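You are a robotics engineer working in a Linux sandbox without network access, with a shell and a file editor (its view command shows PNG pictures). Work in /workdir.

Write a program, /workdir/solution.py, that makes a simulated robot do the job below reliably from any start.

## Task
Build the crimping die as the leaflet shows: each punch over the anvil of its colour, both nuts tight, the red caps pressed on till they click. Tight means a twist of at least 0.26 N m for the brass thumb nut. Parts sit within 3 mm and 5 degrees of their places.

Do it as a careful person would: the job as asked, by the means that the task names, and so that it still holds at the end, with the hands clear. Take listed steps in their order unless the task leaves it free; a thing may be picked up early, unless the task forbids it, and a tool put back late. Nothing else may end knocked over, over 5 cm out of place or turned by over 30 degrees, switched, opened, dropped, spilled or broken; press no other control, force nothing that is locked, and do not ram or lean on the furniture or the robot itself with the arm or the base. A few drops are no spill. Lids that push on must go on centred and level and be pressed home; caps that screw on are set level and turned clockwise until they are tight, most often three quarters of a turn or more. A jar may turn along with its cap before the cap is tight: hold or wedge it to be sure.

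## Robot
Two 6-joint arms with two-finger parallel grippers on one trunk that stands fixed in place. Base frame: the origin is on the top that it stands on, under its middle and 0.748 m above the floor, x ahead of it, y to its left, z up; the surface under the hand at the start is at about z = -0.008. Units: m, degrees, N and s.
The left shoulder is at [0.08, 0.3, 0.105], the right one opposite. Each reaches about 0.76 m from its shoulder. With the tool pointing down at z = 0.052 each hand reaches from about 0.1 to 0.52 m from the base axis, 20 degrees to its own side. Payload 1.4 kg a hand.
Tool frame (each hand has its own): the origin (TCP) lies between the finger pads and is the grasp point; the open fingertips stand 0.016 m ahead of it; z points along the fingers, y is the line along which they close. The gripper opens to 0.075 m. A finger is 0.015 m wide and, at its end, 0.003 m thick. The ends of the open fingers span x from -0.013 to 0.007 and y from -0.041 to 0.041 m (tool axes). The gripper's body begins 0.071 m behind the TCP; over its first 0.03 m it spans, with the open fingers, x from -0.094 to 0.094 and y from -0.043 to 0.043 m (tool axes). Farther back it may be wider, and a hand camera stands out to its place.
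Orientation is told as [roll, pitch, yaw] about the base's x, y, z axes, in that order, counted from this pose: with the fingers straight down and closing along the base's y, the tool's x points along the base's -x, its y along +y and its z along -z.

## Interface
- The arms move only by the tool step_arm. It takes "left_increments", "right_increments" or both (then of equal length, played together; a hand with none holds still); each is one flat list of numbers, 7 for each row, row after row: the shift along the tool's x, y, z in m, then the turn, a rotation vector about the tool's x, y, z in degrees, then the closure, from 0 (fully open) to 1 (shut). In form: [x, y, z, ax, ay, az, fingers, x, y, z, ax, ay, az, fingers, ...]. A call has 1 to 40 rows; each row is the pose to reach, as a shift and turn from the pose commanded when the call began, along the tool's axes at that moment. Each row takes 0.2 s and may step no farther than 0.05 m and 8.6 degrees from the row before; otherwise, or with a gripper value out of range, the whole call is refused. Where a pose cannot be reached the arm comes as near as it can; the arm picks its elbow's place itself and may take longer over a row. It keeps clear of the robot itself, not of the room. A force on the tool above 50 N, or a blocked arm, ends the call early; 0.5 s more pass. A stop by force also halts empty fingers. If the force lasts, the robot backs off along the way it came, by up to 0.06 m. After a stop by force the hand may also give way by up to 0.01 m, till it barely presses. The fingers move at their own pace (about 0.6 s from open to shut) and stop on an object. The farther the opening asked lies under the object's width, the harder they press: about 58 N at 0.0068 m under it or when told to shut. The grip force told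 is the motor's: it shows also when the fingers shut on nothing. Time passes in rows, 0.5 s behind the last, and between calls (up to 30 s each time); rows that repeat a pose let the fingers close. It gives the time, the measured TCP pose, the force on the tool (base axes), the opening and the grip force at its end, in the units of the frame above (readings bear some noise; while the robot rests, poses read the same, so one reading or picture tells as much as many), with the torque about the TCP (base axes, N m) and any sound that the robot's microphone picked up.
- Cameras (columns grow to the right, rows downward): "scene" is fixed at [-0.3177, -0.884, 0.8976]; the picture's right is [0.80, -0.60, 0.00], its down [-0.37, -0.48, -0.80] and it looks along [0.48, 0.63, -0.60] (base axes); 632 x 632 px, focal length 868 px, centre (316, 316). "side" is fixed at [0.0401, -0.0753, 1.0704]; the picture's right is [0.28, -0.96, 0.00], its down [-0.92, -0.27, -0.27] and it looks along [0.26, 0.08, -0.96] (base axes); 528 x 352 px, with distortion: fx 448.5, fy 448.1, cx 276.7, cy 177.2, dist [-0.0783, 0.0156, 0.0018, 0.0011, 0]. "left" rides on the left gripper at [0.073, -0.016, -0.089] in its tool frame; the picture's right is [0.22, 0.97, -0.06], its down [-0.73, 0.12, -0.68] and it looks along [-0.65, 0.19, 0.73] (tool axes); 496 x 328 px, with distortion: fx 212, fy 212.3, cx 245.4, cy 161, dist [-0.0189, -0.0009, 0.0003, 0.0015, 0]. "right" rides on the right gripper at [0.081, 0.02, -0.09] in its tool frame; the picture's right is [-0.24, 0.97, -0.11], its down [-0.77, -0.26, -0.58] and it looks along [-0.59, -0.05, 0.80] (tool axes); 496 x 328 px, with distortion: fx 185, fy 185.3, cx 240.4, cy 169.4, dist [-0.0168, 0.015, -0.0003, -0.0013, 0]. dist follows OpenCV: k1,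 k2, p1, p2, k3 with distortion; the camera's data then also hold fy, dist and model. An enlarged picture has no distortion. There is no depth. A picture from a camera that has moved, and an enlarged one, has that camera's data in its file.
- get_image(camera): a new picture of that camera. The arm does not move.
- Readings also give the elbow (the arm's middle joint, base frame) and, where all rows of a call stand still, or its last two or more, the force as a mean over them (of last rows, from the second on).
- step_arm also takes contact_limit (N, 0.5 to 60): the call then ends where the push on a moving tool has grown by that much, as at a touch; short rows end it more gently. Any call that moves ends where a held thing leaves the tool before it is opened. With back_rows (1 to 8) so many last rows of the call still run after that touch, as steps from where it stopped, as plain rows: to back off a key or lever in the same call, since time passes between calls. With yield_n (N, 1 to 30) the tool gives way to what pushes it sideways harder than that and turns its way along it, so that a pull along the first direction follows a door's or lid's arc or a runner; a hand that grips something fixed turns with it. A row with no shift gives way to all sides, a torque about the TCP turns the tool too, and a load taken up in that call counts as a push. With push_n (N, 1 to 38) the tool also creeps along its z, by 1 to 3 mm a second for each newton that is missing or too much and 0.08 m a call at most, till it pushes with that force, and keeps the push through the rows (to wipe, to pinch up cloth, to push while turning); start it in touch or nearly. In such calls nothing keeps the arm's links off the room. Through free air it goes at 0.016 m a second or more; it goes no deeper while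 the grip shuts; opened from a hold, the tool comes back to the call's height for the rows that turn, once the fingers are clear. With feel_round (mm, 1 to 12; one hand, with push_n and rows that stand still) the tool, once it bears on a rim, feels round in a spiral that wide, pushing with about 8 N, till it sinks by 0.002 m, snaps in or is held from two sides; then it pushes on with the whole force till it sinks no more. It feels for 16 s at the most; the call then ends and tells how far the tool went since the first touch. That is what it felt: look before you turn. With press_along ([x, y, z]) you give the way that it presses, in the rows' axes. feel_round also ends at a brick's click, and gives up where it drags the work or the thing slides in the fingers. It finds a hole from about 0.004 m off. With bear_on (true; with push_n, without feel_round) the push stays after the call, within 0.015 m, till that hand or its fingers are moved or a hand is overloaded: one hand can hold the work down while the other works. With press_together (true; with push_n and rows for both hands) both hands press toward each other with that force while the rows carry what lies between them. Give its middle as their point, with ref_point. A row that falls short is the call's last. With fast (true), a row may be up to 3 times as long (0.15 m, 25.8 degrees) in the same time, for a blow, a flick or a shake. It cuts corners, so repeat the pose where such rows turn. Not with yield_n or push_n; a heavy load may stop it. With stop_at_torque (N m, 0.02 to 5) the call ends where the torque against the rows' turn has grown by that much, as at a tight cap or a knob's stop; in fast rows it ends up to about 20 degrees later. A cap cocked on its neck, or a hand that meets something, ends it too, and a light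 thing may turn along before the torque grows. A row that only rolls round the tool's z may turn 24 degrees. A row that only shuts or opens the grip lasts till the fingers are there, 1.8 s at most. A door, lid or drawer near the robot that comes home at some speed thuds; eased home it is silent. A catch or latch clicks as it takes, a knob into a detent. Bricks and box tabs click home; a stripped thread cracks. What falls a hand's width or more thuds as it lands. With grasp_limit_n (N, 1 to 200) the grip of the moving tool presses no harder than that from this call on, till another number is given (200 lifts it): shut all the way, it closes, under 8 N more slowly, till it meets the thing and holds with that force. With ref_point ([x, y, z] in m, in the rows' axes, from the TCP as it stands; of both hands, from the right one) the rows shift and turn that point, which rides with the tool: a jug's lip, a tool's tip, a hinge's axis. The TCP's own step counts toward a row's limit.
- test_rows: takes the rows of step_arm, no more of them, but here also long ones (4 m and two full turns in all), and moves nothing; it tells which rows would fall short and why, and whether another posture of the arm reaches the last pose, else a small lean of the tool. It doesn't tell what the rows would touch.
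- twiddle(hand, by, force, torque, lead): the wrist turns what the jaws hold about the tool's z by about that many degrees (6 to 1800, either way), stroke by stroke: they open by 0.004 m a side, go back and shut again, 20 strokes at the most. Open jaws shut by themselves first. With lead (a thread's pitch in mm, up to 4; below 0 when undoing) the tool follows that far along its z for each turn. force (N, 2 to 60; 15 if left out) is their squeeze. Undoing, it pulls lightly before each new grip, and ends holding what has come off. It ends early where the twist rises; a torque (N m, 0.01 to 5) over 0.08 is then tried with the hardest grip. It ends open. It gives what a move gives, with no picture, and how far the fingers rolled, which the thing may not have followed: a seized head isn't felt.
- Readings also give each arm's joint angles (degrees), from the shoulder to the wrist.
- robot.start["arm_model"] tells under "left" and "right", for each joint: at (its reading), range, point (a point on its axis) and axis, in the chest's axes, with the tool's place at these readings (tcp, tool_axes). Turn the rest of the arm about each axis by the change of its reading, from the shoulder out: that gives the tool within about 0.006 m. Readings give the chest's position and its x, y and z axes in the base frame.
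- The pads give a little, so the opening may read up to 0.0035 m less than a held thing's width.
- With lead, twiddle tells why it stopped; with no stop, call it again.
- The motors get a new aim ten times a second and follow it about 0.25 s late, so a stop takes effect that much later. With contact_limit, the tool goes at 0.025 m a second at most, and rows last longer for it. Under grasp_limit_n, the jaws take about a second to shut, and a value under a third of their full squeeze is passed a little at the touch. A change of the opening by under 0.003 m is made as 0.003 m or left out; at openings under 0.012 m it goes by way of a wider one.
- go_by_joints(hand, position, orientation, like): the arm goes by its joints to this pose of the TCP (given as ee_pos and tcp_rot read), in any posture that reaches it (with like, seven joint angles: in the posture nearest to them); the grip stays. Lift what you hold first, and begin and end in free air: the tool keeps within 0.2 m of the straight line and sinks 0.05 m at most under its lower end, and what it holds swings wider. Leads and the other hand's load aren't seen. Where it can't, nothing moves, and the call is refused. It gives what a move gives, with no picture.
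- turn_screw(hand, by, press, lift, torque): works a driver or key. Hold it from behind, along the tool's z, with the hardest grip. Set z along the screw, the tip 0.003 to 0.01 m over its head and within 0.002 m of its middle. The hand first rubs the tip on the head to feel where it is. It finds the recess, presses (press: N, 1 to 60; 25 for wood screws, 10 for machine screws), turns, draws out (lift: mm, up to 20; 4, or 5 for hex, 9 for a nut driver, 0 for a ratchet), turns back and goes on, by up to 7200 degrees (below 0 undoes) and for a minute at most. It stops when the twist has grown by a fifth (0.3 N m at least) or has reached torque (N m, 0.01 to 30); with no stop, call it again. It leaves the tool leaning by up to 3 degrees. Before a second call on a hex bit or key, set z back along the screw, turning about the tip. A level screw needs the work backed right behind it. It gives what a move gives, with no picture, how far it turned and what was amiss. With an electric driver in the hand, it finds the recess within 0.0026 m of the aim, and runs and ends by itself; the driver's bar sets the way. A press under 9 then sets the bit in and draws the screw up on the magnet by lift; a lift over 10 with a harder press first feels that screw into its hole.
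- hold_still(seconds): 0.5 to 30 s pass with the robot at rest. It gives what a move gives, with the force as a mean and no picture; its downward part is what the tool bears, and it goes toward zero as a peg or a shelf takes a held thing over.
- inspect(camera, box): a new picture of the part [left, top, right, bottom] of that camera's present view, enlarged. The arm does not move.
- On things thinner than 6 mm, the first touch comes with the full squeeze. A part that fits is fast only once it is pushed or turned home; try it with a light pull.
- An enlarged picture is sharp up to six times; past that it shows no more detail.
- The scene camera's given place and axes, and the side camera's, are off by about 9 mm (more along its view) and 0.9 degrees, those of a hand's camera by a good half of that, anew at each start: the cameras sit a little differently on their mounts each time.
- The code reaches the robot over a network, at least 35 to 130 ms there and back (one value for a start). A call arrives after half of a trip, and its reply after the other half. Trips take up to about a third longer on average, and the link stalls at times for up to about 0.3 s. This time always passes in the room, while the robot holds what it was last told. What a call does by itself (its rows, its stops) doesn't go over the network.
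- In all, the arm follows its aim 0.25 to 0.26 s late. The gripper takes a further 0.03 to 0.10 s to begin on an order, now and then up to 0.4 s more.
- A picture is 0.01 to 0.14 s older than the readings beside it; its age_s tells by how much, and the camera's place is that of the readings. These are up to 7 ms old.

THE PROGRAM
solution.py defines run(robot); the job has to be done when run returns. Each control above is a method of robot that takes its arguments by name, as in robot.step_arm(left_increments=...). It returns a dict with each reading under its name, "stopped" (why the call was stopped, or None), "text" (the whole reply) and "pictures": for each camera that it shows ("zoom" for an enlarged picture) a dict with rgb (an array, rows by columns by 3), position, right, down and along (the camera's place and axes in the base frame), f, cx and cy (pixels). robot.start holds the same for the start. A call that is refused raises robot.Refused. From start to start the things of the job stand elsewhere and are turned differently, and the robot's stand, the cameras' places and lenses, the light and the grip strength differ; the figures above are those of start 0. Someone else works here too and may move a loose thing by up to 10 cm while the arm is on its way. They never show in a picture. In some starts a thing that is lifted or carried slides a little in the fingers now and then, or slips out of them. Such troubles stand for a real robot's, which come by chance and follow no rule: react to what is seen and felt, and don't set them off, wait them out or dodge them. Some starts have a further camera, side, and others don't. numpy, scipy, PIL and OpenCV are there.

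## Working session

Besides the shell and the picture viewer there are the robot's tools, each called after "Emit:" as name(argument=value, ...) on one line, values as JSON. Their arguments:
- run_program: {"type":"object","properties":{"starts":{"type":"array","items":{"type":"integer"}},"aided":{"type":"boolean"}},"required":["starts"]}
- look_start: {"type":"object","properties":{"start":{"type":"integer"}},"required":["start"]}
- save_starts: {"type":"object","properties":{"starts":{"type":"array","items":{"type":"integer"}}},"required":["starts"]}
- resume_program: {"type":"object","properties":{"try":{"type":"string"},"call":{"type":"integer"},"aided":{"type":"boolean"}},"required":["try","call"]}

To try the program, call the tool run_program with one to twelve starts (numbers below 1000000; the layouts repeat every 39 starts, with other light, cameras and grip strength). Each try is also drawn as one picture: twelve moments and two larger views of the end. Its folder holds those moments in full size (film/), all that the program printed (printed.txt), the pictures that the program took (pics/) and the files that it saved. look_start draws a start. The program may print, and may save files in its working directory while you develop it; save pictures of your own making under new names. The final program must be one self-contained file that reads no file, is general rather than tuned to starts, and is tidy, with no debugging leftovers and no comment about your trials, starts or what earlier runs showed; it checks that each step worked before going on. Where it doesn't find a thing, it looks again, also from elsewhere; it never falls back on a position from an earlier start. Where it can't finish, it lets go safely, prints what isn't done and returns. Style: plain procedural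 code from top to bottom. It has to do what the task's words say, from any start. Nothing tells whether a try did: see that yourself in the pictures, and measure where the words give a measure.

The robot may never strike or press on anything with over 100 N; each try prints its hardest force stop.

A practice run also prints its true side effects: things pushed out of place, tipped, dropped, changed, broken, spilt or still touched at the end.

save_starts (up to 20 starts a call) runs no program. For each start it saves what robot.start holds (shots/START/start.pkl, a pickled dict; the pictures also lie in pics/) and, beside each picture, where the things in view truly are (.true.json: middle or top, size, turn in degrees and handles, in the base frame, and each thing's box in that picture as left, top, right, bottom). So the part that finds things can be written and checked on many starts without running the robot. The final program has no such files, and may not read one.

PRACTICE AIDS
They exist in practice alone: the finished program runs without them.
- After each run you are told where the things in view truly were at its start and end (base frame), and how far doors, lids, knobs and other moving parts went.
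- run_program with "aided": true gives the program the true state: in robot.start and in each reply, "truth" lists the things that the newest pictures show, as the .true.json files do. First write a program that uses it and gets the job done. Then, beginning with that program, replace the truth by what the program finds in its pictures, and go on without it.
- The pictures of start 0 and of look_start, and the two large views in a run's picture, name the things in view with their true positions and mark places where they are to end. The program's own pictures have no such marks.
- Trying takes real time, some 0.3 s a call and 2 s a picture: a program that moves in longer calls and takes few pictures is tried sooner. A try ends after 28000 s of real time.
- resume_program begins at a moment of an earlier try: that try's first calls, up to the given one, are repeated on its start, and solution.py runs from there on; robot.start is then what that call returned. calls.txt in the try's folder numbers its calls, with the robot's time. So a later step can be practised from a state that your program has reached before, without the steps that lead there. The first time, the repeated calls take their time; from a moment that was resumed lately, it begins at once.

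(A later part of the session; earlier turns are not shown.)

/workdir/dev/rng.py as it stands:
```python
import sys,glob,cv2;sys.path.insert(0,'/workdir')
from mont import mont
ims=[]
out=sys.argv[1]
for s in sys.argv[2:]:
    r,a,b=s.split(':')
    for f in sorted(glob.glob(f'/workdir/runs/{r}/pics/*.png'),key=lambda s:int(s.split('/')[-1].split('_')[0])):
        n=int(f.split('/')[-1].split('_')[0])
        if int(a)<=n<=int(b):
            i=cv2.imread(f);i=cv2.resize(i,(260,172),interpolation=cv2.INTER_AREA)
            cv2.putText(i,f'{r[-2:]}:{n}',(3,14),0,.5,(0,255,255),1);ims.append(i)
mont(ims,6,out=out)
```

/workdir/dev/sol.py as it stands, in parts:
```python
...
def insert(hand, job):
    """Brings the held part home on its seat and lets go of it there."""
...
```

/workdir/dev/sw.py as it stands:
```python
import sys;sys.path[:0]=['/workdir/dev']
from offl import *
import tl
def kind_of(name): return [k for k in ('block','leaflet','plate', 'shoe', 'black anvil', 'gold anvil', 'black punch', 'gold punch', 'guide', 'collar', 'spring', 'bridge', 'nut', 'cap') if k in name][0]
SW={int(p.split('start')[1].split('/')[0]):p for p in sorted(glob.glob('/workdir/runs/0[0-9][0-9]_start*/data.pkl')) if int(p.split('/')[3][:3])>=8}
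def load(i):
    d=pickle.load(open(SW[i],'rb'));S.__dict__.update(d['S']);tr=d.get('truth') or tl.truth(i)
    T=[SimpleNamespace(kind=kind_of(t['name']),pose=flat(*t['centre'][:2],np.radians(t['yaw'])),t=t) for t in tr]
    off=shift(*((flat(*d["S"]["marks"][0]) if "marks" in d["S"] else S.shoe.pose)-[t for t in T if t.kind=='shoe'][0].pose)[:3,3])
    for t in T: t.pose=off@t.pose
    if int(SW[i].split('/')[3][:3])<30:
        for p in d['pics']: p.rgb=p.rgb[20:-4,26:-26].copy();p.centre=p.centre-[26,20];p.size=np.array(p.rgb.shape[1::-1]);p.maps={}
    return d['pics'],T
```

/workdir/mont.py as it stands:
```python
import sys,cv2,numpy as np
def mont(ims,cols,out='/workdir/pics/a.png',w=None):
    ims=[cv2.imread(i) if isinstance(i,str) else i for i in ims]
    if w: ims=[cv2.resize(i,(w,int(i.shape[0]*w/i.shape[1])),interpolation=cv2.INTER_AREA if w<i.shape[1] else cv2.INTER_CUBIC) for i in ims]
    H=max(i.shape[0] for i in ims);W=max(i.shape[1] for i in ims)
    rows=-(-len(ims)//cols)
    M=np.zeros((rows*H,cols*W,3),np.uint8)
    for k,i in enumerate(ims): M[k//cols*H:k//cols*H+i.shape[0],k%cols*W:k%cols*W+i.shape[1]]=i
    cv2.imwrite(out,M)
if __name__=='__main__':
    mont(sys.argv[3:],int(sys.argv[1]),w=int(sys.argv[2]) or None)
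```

View /workdir/pics/a.png

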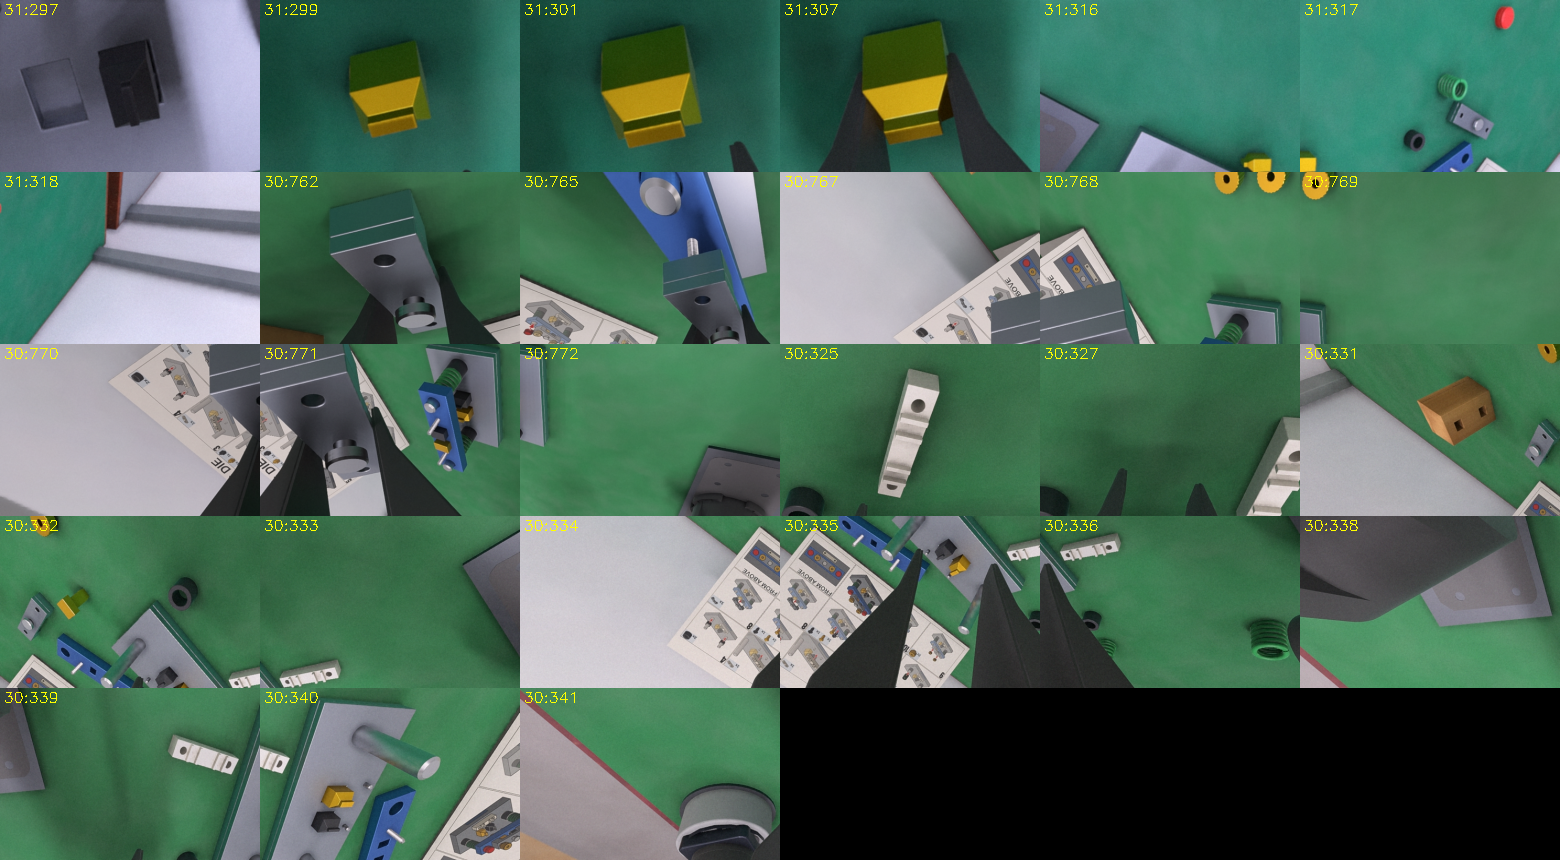

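```bash
cd /workdir && python3 dev/rng.py pics/b.png 059_start27:356:364 059_start28:448:466 059_start32:848:868 060_start34:308:326 060_start38:496:515
python3 - <<'E'
import glob,json,cv2,sys
sys.path.insert(0,'/workdir')
print(json.load(open(sorted(glob.glob('/workdir/runs/059_start27/pics/*.json'))[5])))
for f in glob.glob('/workdir/runs/059_start27/film/00*'): print(cv2.imread(f).shape)
E
ls dev | head -80; ls shots | head -50
```

```text
{'position': [0.1081, -0.0562, 0.3571], 'right': [-0.9114, 0.4088, -0.0468], 'down': [0.3616, 0.8502, 0.3825], 'along': [0.1962, 0.3317, -0.9228], 'f': 509.2, 'cx': 241.0, 'cy': 426.3, 'age_s': 0.02}
(400, 640, 3)
L.sh
__pycache__
ba.py
brief.sh
cal.py
cover.py
dabs.py
det.py
dry.py
ed.py
final_059.py
geo.py
harness.py
kin.py
late.py
leaf.py
m_asm.py
m_asm2.py
m_cap.py
m_fric.py
m_full.py
m_nut.py
m_self.py
m_sweep.py
m_t.py
m_views.py
mid.py
mot.py
nuts.py
obs.pkl
offl.py
p23.py
pecks.py
pl.py
pr.py
pz.py
pz2.py
pz3.py
qs.py
rests.py
right.py
rng.py
self.py
self2.py
show.py
sl.py
sol.py
src_054
src_055
src_057
src_059
ss.py
sw.py
sw2.py
t1.py
t10.py
t11.py
t2.py
t3.py
t4.py
t5.py
t6.py
t7.py
t8.py
t9.py
tw.py
v.py
vis.py
wide.py
wv.py
zones.py
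0
1
10
11
12
13
14
15
16
17
18
19
2
20
21
22
23
24
25
26
3
4
5
6
7
8
9
```

View /workdir/pics/b.png

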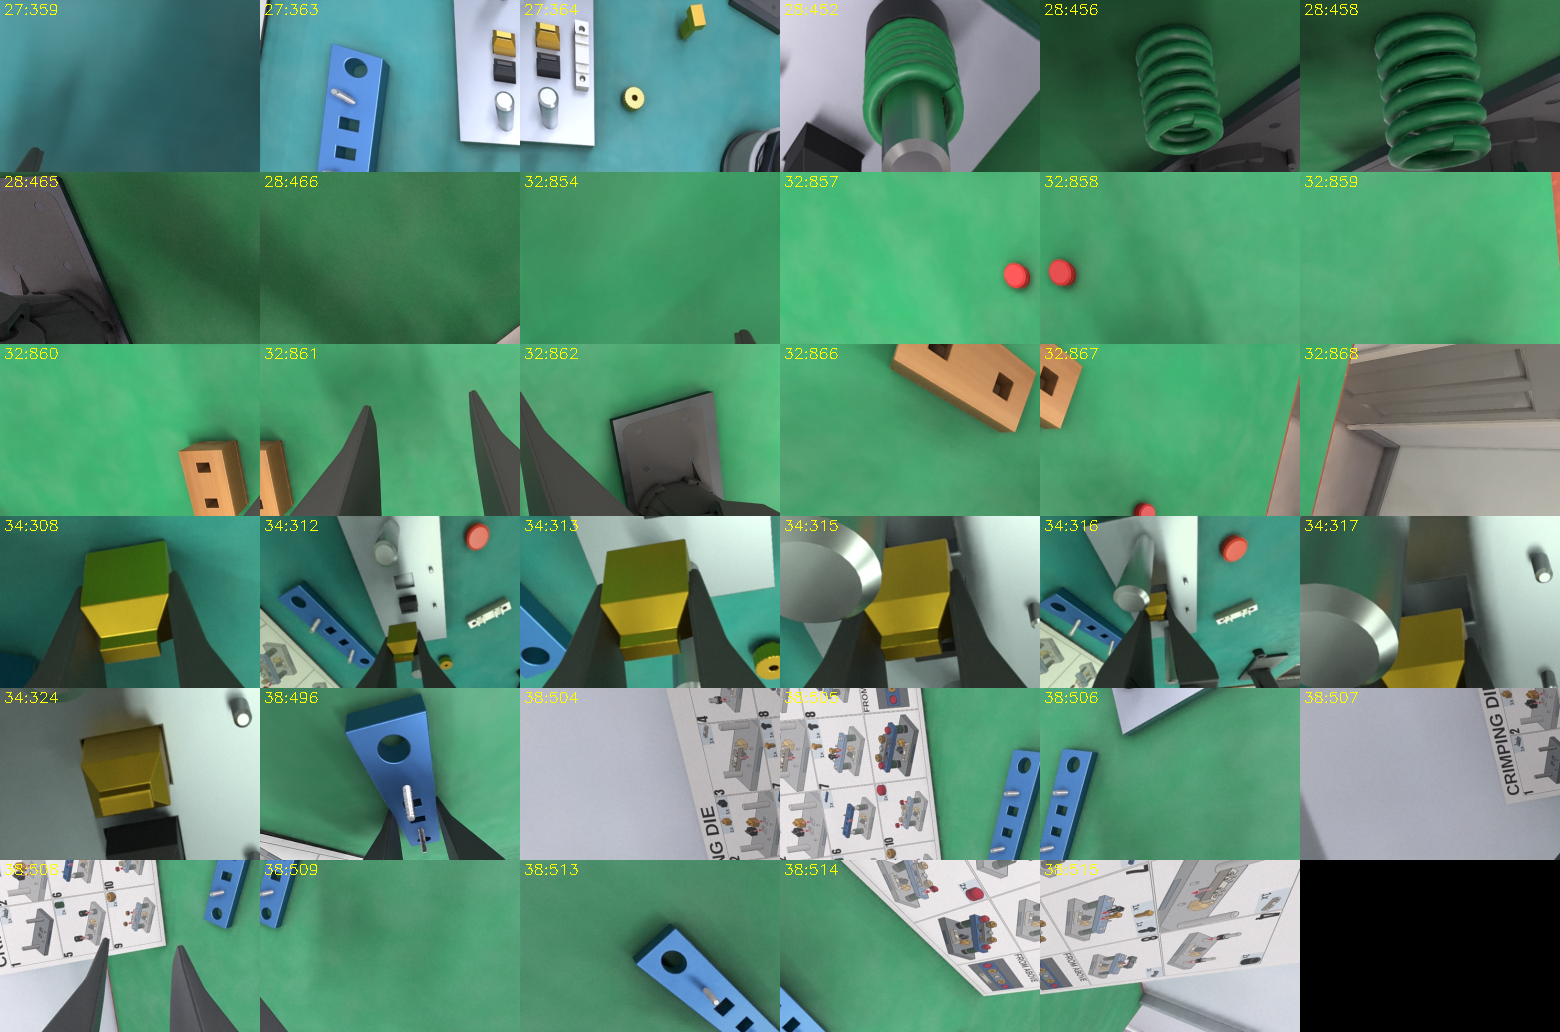

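```bash
cd /workdir && cat dev/leaf.py; ls runs/060_start38/pics | head -3; head -12 runs/060_start38/calls.txt; grep -n "^def " solution.py | sed -n 60,140p
```

```text
import sys,time;sys.path[:0]=['/workdir/dev']
from sw import *
ims=[]
for i in SW:
    pics,T=load(i);find_room(pics,0);bare,P,w=S.dbg_bare
    im=cv2.cvtColor((bare*200).astype(np.uint8),cv2.COLOR_GRAY2BGR)
    S.errors={h:np.zeros(17) for h in SIDE};S.scale=1;S.things=[]
    for p in pics: p.maps={}
    find_room(pics,0);_,Q,w2=S.dbg_bare
    for A,w,col in ((P,w,(0,0,255)),(Q,w2,(255,0,0))):
        c=apply(A,np.array([[0,-w,0],[0,w,0],[.18,w,0],[.18,-w,0]]));cv2.polylines(im,[np.round((c[:,1::-1]-[-.8,.2])/.004).astype(np.int32)],True,col)
    ims.append(im[::-1,::-1].copy())
    t0=time.time();F=shoe_fits(pics);sh=[t for t in T if t.kind=='shoe'][0]
    print(i,'%.1f'%(time.time()-t0),' '.join('%s%.2f/%d'%(f.pic.hand[0],f.quality,1000*norm((f.pose-sh.pose)[:2,3])) for f in F))
mont(ims,3)
000_left.json
000_left.png
000_right.json
1 0.8 s go_by_joints
2 2.5 s step_arm
3 3.3 s go_by_joints
4 5.1 s step_arm
5 7.3 s step_arm
6 10.2 s step_arm
7 10.3 s inspect
8 10.4 s inspect
9 10.4 s inspect
10 10.5 s inspect
11 10.6 s inspect
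12 10.6 s inspect
514:def pose_of(thing):
521:def corners_of(thing):
525:def middle_of(thing):
529:def screens_for(pic, thing):
541:def fit_thing(pic, thing, doubt, prior):
553:def look_at(hand, thing, doubt, prior):
566:def upright_block(x, y, hx, hy, height, rounding=0.0):
570:def robot_blocks():
581:def blocks_of(thing):
586:def obstacles(hand, but=(), parked=False):
600:def gripper_balls(gap_mm):
612:def arm_balls(hand, qs, gap):
627:def distance_to(blocks, points, radii, most=0.03):
644:def clearance(hand, qs, blocks, gap, load=None):
655:def admitted(hand, qs, gap):
673:def unbarred(hand, qs, margin):
677:def load_of(hand):
685:def closure_for(gap):
689:def rows_to(hand, aims, closure):
694:def play(hand, aims, **options):
708:def take_aim(hand):
719:def joint_line(hand, q0, q1, step=0.04, angle=7.5):
727:def tool_line(A, B, step, angle=6.0):
734:def follow(hand, poses, **options):
742:def glide(hand, T, step=0.012, **options):
746:def up(T, by):
750:def move_by(hand, dz, step=0.006):
754:def set_fingers(hand, gap):
759:def raised(hand, q, by):
767:def folded(swing, roll=0.0):
771:def find_way(hand, q0, q1, gap, height):
809:def travel(hand, q):
825:def park(hand):
833:def note_sighting(pic, fit, mark):
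842:def adjust():
871:def postures_seeing(hand, point, near, far, count=6000):
885:def go_to_see(hand, point, qs):
895:def fit_mark(pic, kind, pose, doubt):
906:def sight_mark(hand, rolls):
926:def sight_fingers(hand):
938:def same_way(pose, other):
943:def face_pins(fits):
954:def calibrate_on(mark, first_fits, near):
974:def calibrate(pictures):
1005:def wide_picture(hand):
1027:def silhouette(pic, form, T):
1036:def morph(mask, operation, size):
1040:def hues(pic):
1058:def crop(pic, point, radius):
1072:def patches(pic, kinds, things):
1093:def on_bench(pose, rest=np.eye(4)):
1098:def upright(thing):
1102:def lying(rest, millimetres=(5, 5, 1.2), degrees=(0.5, 0.5, 6)):
1107:def guesses(patch, kinds):
1140:def colour_share(fit, kind):
1146:def judge(thing, pictures):
1166:def missing():
1173:def find_things(pictures):
1194:def bare_bench(pictures, points):
1203:def find_room(pictures, margin):
1221:def likeliest_pose(pic, kind):
1234:def rough_fits(pictures, kind):
1245:def sweep(attempt):
1257:def survey():
1280:def loose_things():
1284:def search(thing):
1318:def pads_at(point, azimuth, lean):
1323:def grips_of(kind, skews=(0,)):
1337:def fallen_grips(thing, righting):
1358:def likenesses(kind, pose):
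1364:def descent(hand, tools, rise):
1368:def sees_shoe(hand, qs):
1375:def easiest(hand, poses, tool, rise, gap, blocks):
1389:def plan_move(thing, grips, starts, goals, rise=LIFT):
1410:def plan_seating(thing, pose, job):
1415:def free_spots(thing, near):
1425:def plan_stopover(thing, job):
1434:def plan_righting(thing):
1451:def lead_now(hand):
1456:def close_in(hand, poses):
1466:def through(hand, poses, step=0.004):
```

```bash
cd /workdir && python3 - <<'E'
import glob
for d,a,b in (('060_start38',488,505),('059_start28',455,466),('059_start31',300,317),('060_start34',323,333)):
    n=sorted(int(f.split('/')[-1].split('_')[0]) for f in glob.glob(f'runs/{d}/pics/*.png') if not f.split('/')[-1].startswith('000'))
    L=[l.strip() for l in open(f'runs/{d}/calls.txt')]
    idx=[i for i,l in enumerate(L) if 'inspect' in l or 'get_image' in l]
    print(d,len(n),len(idx))
    m=dict(zip(idx,n))
    s=[i for i in idx if a<=m.get(i,-1)<=b]
    for i in range(s[0],s[-1]+1):print('  ',L[i],m.get(i,''))
E
```

```text
060_start38 349 349
   451 420.4 s inspect 489
   452 421.4 s step_arm 
   453 422.8 s step_arm 
   454 423.7 s step_arm 
   455 424.9 s step_arm 
   456 426.1 s step_arm 
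   457 426.1 s inspect 496
   458 427.9 s step_arm 
   459 429.6 s step_arm 
   460 430.3 s go_by_joints 
   461 431.9 s step_arm 
   462 433.1 s step_arm 
   463 438.1 s step_arm 
   464 441.3 s step_arm 
   465 441.3 s inspect 504
   466 441.4 s inspect 505
059_start28 342 342
   416 419.0 s inspect 456
   417 421.1 s step_arm 
   418 421.2 s inspect 458
   419 422.4 s step_arm 
   420 423.7 s step_arm 
   421 430.1 s step_arm 
   422 431.9 s step_arm 
   423 437.0 s step_arm 
   424 437.1 s inspect 465
   425 437.2 s inspect 466
059_start31 399 399
   270 244.4 s inspect 301
   271 245.4 s step_arm 
   272 246.8 s step_arm 
   273 247.6 s step_arm 
   274 248.8 s step_arm 
   275 250.1 s step_arm 
   276 250.2 s inspect 307
   277 252.0 s step_arm 
   278 253.6 s step_arm 
   279 254.4 s go_by_joints 
   280 255.7 s step_arm 
   281 257.5 s step_arm 
   282 258.7 s step_arm 
   283 262.6 s step_arm 
   284 262.7 s inspect 316
   285 262.8 s inspect 317
060_start34 344 344
   292 259.0 s inspect 324
   293 262.4 s step_arm 
   294 262.5 s inspect 327
   295 263.5 s step_arm 
   296 265.9 s step_arm 
   297 266.0 s inspect 330
   298 266.1 s inspect 331
   299 266.2 s inspect 332
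   300 266.3 s inspect 333
```

```bash
cd /workdir && sed -n 1475,1600p solution.py; python3 dev/rng.py pics/b.png 060_start34:327:327 059_start28:467:497
python3 - <<'E'
import glob,json,cv2,sys,numpy as np
sys.path.insert(0,'/workdir')
from mont import mont
ims=[]
for d in sorted(glob.glob('runs/059_*')+glob.glob('runs/060_*')):
    # mosaic of the bench from the first survey: sharpest view wins
    xs=np.arange(.62,.27,-.0006);ys=np.arange(.25,-.25,-.0006)
    X,Y=np.meshgrid(xs,ys,indexing='ij');P=np.stack([X,Y,0*X-.008],-1)
    best=None
    for f in glob.glob(d+'/pics/*_zoom.png'):
        n=int(f.split('/')[-1].split('_')[0])
        if n>210: continue
        j=json.load(open(f[:-3]+'json'))
        Q=P[::12,::12]-j['position'];z=Q@j['along']
        u=j['f']*(Q@j['right'])/np.maximum(z,1e-3)+j['cx'];v=j['f']*(Q@j['down'])/np.maximum(z,1e-3)+j['cy']
        im=cv2.imread(f)
        w=cv2.remap(im,u.astype('f'),v.astype('f'),1)
        h=cv2.cvtColor(w,cv2.COLOR_BGR2HSV);g=h[...,2].astype('f')
        pale=cv2.erode(((h[...,1]<70)&(g>20)).astype('u1'),np.ones((2,2)))
        s=((np.abs(cv2.Laplacian(g,cv2.CV_32F))>60)*pale).sum()
        if best is None or s>best[0]:best=(s,im,j)
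    _,im,j=best
    Q=P-j['position'];z=np.maximum(Q@j['along'],1e-3)
    w=cv2.remap(im,(j['f']*(Q@j['right'])/z+j['cx']).astype('f'),(j['f']*(Q@j['down'])/z+j['cy']).astype('f'),cv2.INTER_CUBIC)
    cv2.putText(w,d[-2:],(5,25),0,.9,(0,255,255),2);ims.append(w)
mont(ims,3,w=660)
E
```

```text
    over = min(corners_of(thing)[:, 2].max() + HOVER - (plan.start @ grip.reach @ shift(z=0.016))[2, 3], 0.035)
    S.closure[hand] = closure_for(grip.width + SPARE_TO_TAKE)
    if not (park(OTHER[hand]) and travel(hand, joints_for(hand, up(thing.pose @ grip.reach, LIFT)))):
        return False
    for doubt, heights in ((0.008, [over]), (0.003, [over - 0.007, 0.005, 0])):
        fit = look_at(hand, thing, doubt, lying(thing.rest, (5, 5, 1.2), (0.4, 0.4, 4)))
        if fit.quality < 0.45 or fit.shown < 0.5:
            return False
        thing.pose = on_bench(fit.pose, thing.rest)
        if not close_in(hand, up(fit.pose @ grip.reach, np.array(heights))):
            return False
    set_fingers(hand, grip.width + 0.004)
    set_fingers(hand, 0)
    if not grip.width - 0.005 < opening(hand) < grip.width + 0.002:
        return False
    S.held[hand], S.grip[hand], S.in_hand[hand] = thing, grip, inv(tool_now(hand)) @ fit.pose
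    measure_held(hand)
    return move_by(hand, LIFT, 0.009)


def holding(hand):
    """Whether the part is still in the fingers. Where a round one has slid out, they may have shut on a pillar."""
    thing = S.held[hand]
    return thing is not None and opening(hand) > (0.75 * S.grip[hand].width if thing.kind in ROUND else 0.003)


def measure_held(hand):
    """Finds how the held part sits. The pads keep it centred and square, but it can slide and swivel between them.
    A slight swivel is hard to see, so it is not carried over from one look to the next. A cap's edges may be faint."""
    pads, faint = S.grip[hand].tool @ PADS, 0.28 if S.held[hand].kind == "cap" else 0.45
    slip = vec(inv(PADS) @ S.in_hand[hand] @ pads)
    believed = PADS @ unvec(slip * [1, 0, 1, 0, abs(slip[4]) > np.radians(5), 0]) @ inv(pads)
    arm = lever(inv(PADS) @ believed)
    for sunk, doubt, slide, swivel, enough in ((0, 0.003, 1.5, 2, 0.55), (0, 0.01, 6, 12, 0.5),
                                               (0.013, 0.008, 6, 12, 0.6), (0, 0.002, 0.5, 1, faint)):
        S.in_hand[hand] = shift(z=sunk) @ believed
        fit = look_at(hand, S.held[hand], doubt, arm.T @ within([slide, 0.2, slide], [0.5, swivel, 0.5]) @ arm)
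        if fit.quality > enough and holding(hand):
            S.in_hand[hand] = inv(tool_now(hand)) @ fit.pose
            return True
    return False


def lift_off(hand, rise):
    """Draws the open hand straight up."""
    top = up(tool_aimed(hand), rise)
    return any(glide(hand, top, 0.01) for _ in range(2))


def let_go(hand, rise):
    thing = S.held[hand]
    thing.pose, S.held[hand] = pose_of(thing), None
    set_fingers(hand, max(opening(hand), S.grip[hand].width - 0.001) + SPARE_TO_LEAVE + 0.001)
    return lift_off(hand, rise)


def looks_bare(hand, point):
    """Whether the bench round a point is bare, as far as the fingers and the held part let it be seen."""
    pic, thing = wide_picture(hand), S.held[hand]
    own = silhouette(pic, SHAPES[thing.kind], inv(eye(pic)) @ pose_of(thing) @ scaled(S.scale))
    spot = silhouette(pic, shape([cone(25, 25, 0, 1)], step=50), inv(eye(pic)) @ shift(*point[:2]))
    seen = hues(pic)[spot > morph(own, cv2.MORPH_DILATE, 15)]
    return np.isin(seen, (GREEN, COIL)).sum() >= 0.85 * (seen != UNSEEN).sum()


def set_down(hand, spots):
    """Leaves the held part on the bench, in the easiest pose of the first of these spots that is free."""
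    thing, blocks = S.held[hand], obstacles(hand)
    for spot in spots:
        goal, cost = easiest(hand, spot, inv(S.in_hand[hand]), LIFT, opening(hand) + SPARE_TO_LEAVE, blocks)
        if cost == np.inf or not holding(hand):
            continue
        q = joints_for(hand, up(goal, LIFT) @ inv(S.in_hand[hand]))
        if travel(hand, raised(hand, q, OVER_ALL - LIFT)) and looks_bare(hand, goal[:3, 3]) and travel(hand, q):
            measure_held(hand)
            close_in(hand, up(goal, np.array([0.012, 0.004])) @ inv(S.in_hand[hand]))
            move_by(hand, -0.007, 0.003)
            let_go(hand, LIFT + 0.003)
            thing.rest = S.grip[hand].rest
            thing.pose = on_bench(thing.pose, thing.rest)
            return True
    return False


# ---------------------------------------------------------------- building the die

# For each kind: what it sits on, its seat there (y, z), the height at which it
# first touches, and how far from its middle the holes or corners that must meet lie.
SEATS = {"anvil": ("shoe", 0, 12, 20, 10), "guide": ("shoe", PIN_ROW, 20, 29, PIN), "collar": ("shoe", 0, 20, 100, 0),
         "spring": ("shoe", 0, 38, 100, 0), "plate": ("shoe", 0, 72, 100, PILLAR), "punch": ("plate", 0, -14.3, 16, 7),
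         "bridge": ("plate", 0, 16, 42, STUD), "nut": ("plate", 0, 34, 42, 0), "cap": ("shoe", 0, 92, 100, 0)}
TIGHT = 0.26


def step(kind, x=0):
    base, y, z, entry, arm = SEATS[kind.split()[-1]]
    over_pillars = max(entry, 100 if base == "shoe" else 28)
    return SimpleNamespace(kind=kind, base=base, at=np.array([x, y, z]) * S.scale / 1000, arm=arm / 1000, thing=None,
                           depth=(entry - z) * S.scale / 1000, rise=(over_pillars - z) * S.scale / 1000 + HOVER)


def leaflet_steps():
    return [step("black anvil", -POCKET), step("gold anvil", POCKET), step("guide"),
            step("collar", -PILLAR), step("collar", PILLAR), step("spring", -PILLAR), step("spring", PILLAR),
            step("plate"), step("black punch", -POCKET), step("gold punch", POCKET), step("bridge"),
            step("nut", -STUD), step("nut", STUD), step("cap", -PILLAR), step("cap", PILLAR)]


def base_of(job):
    return next(thing for thing in S.things if thing.kind == job.base)


def seat_of(job):
    return base_of(job).pose @ shift(*job.at)


def move_die(pose):
    """The shoe is found to be at this pose, and what is built on it goes along."""
    change = pose @ inv(S.shoe.pose)
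    for thing in [S.shoe] + [job.thing for job in S.steps if job.thing]:
        thing.pose = change @ thing.pose


def search_die(hand):
    """Looks for the die, which is not where it was."""
    fits = []
```

View /workdir/pics/b.png

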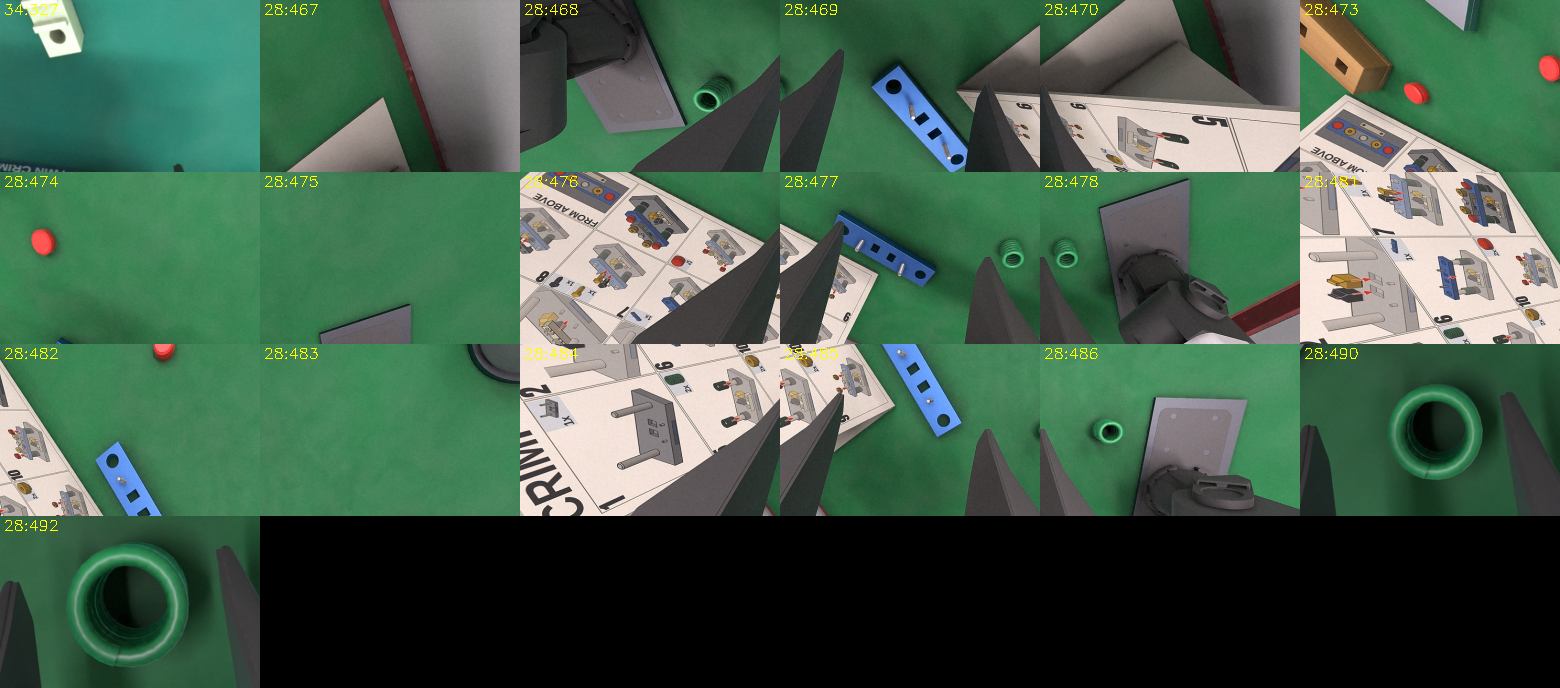

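View /workdir/pics/a.png

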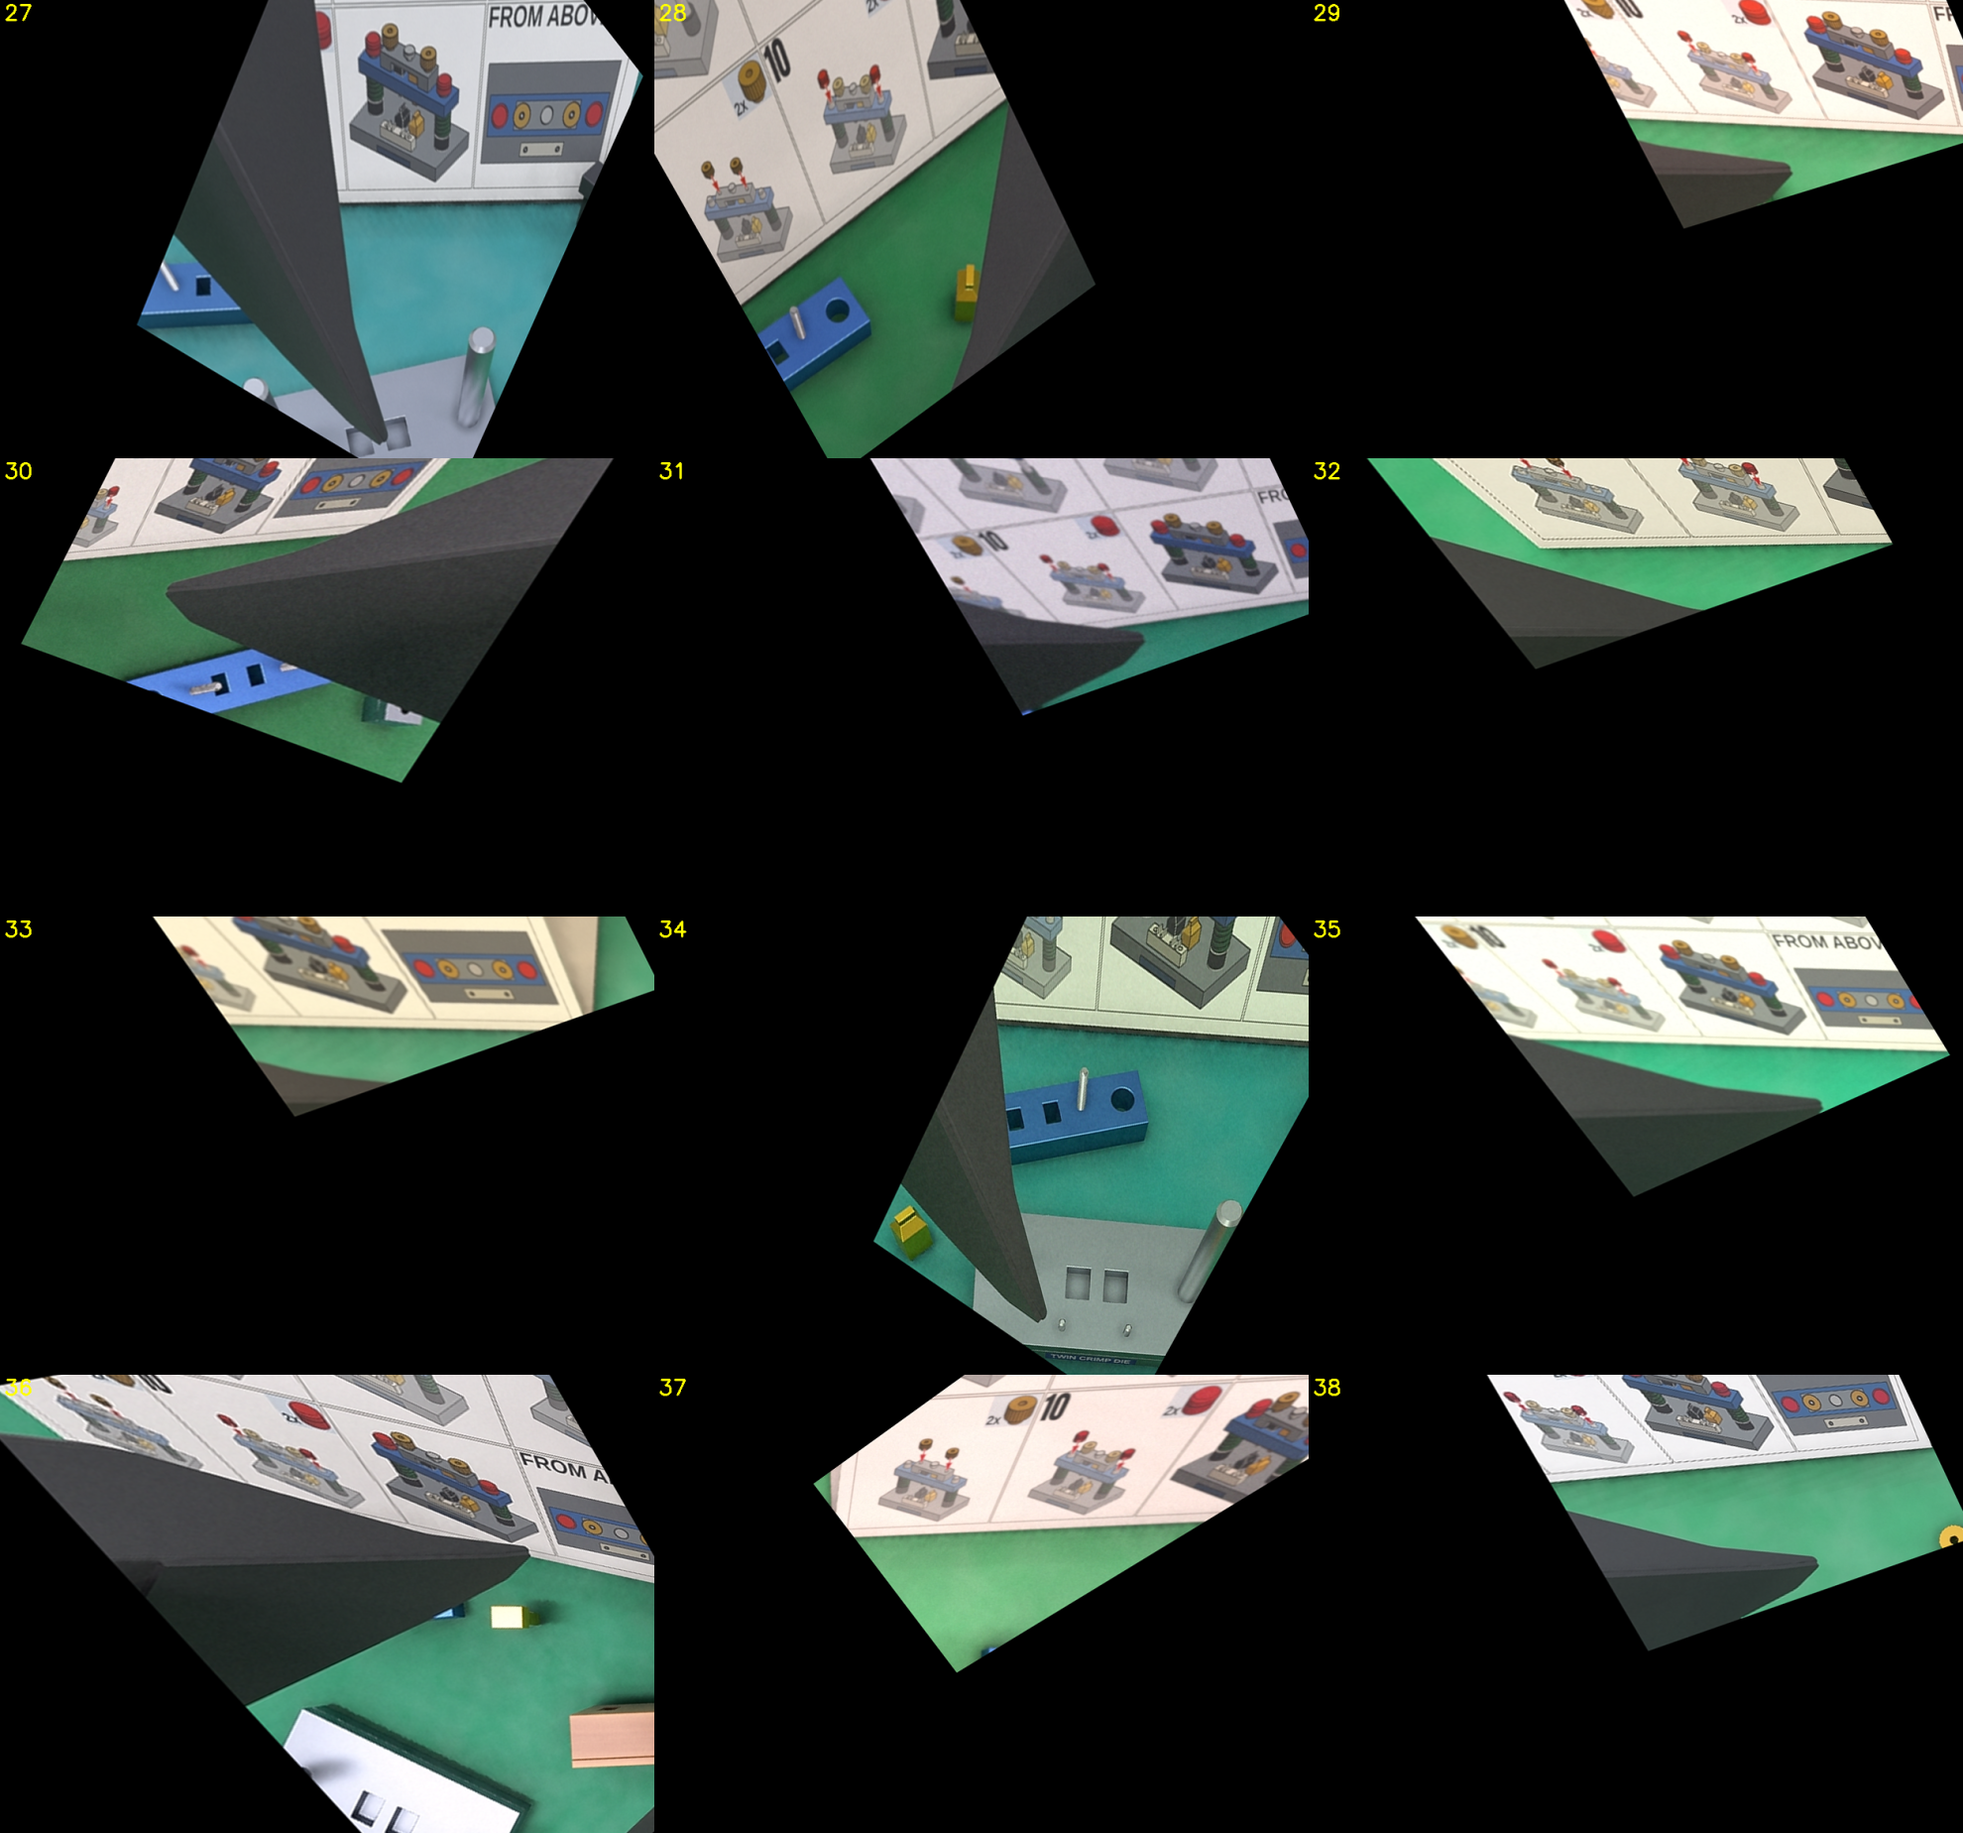

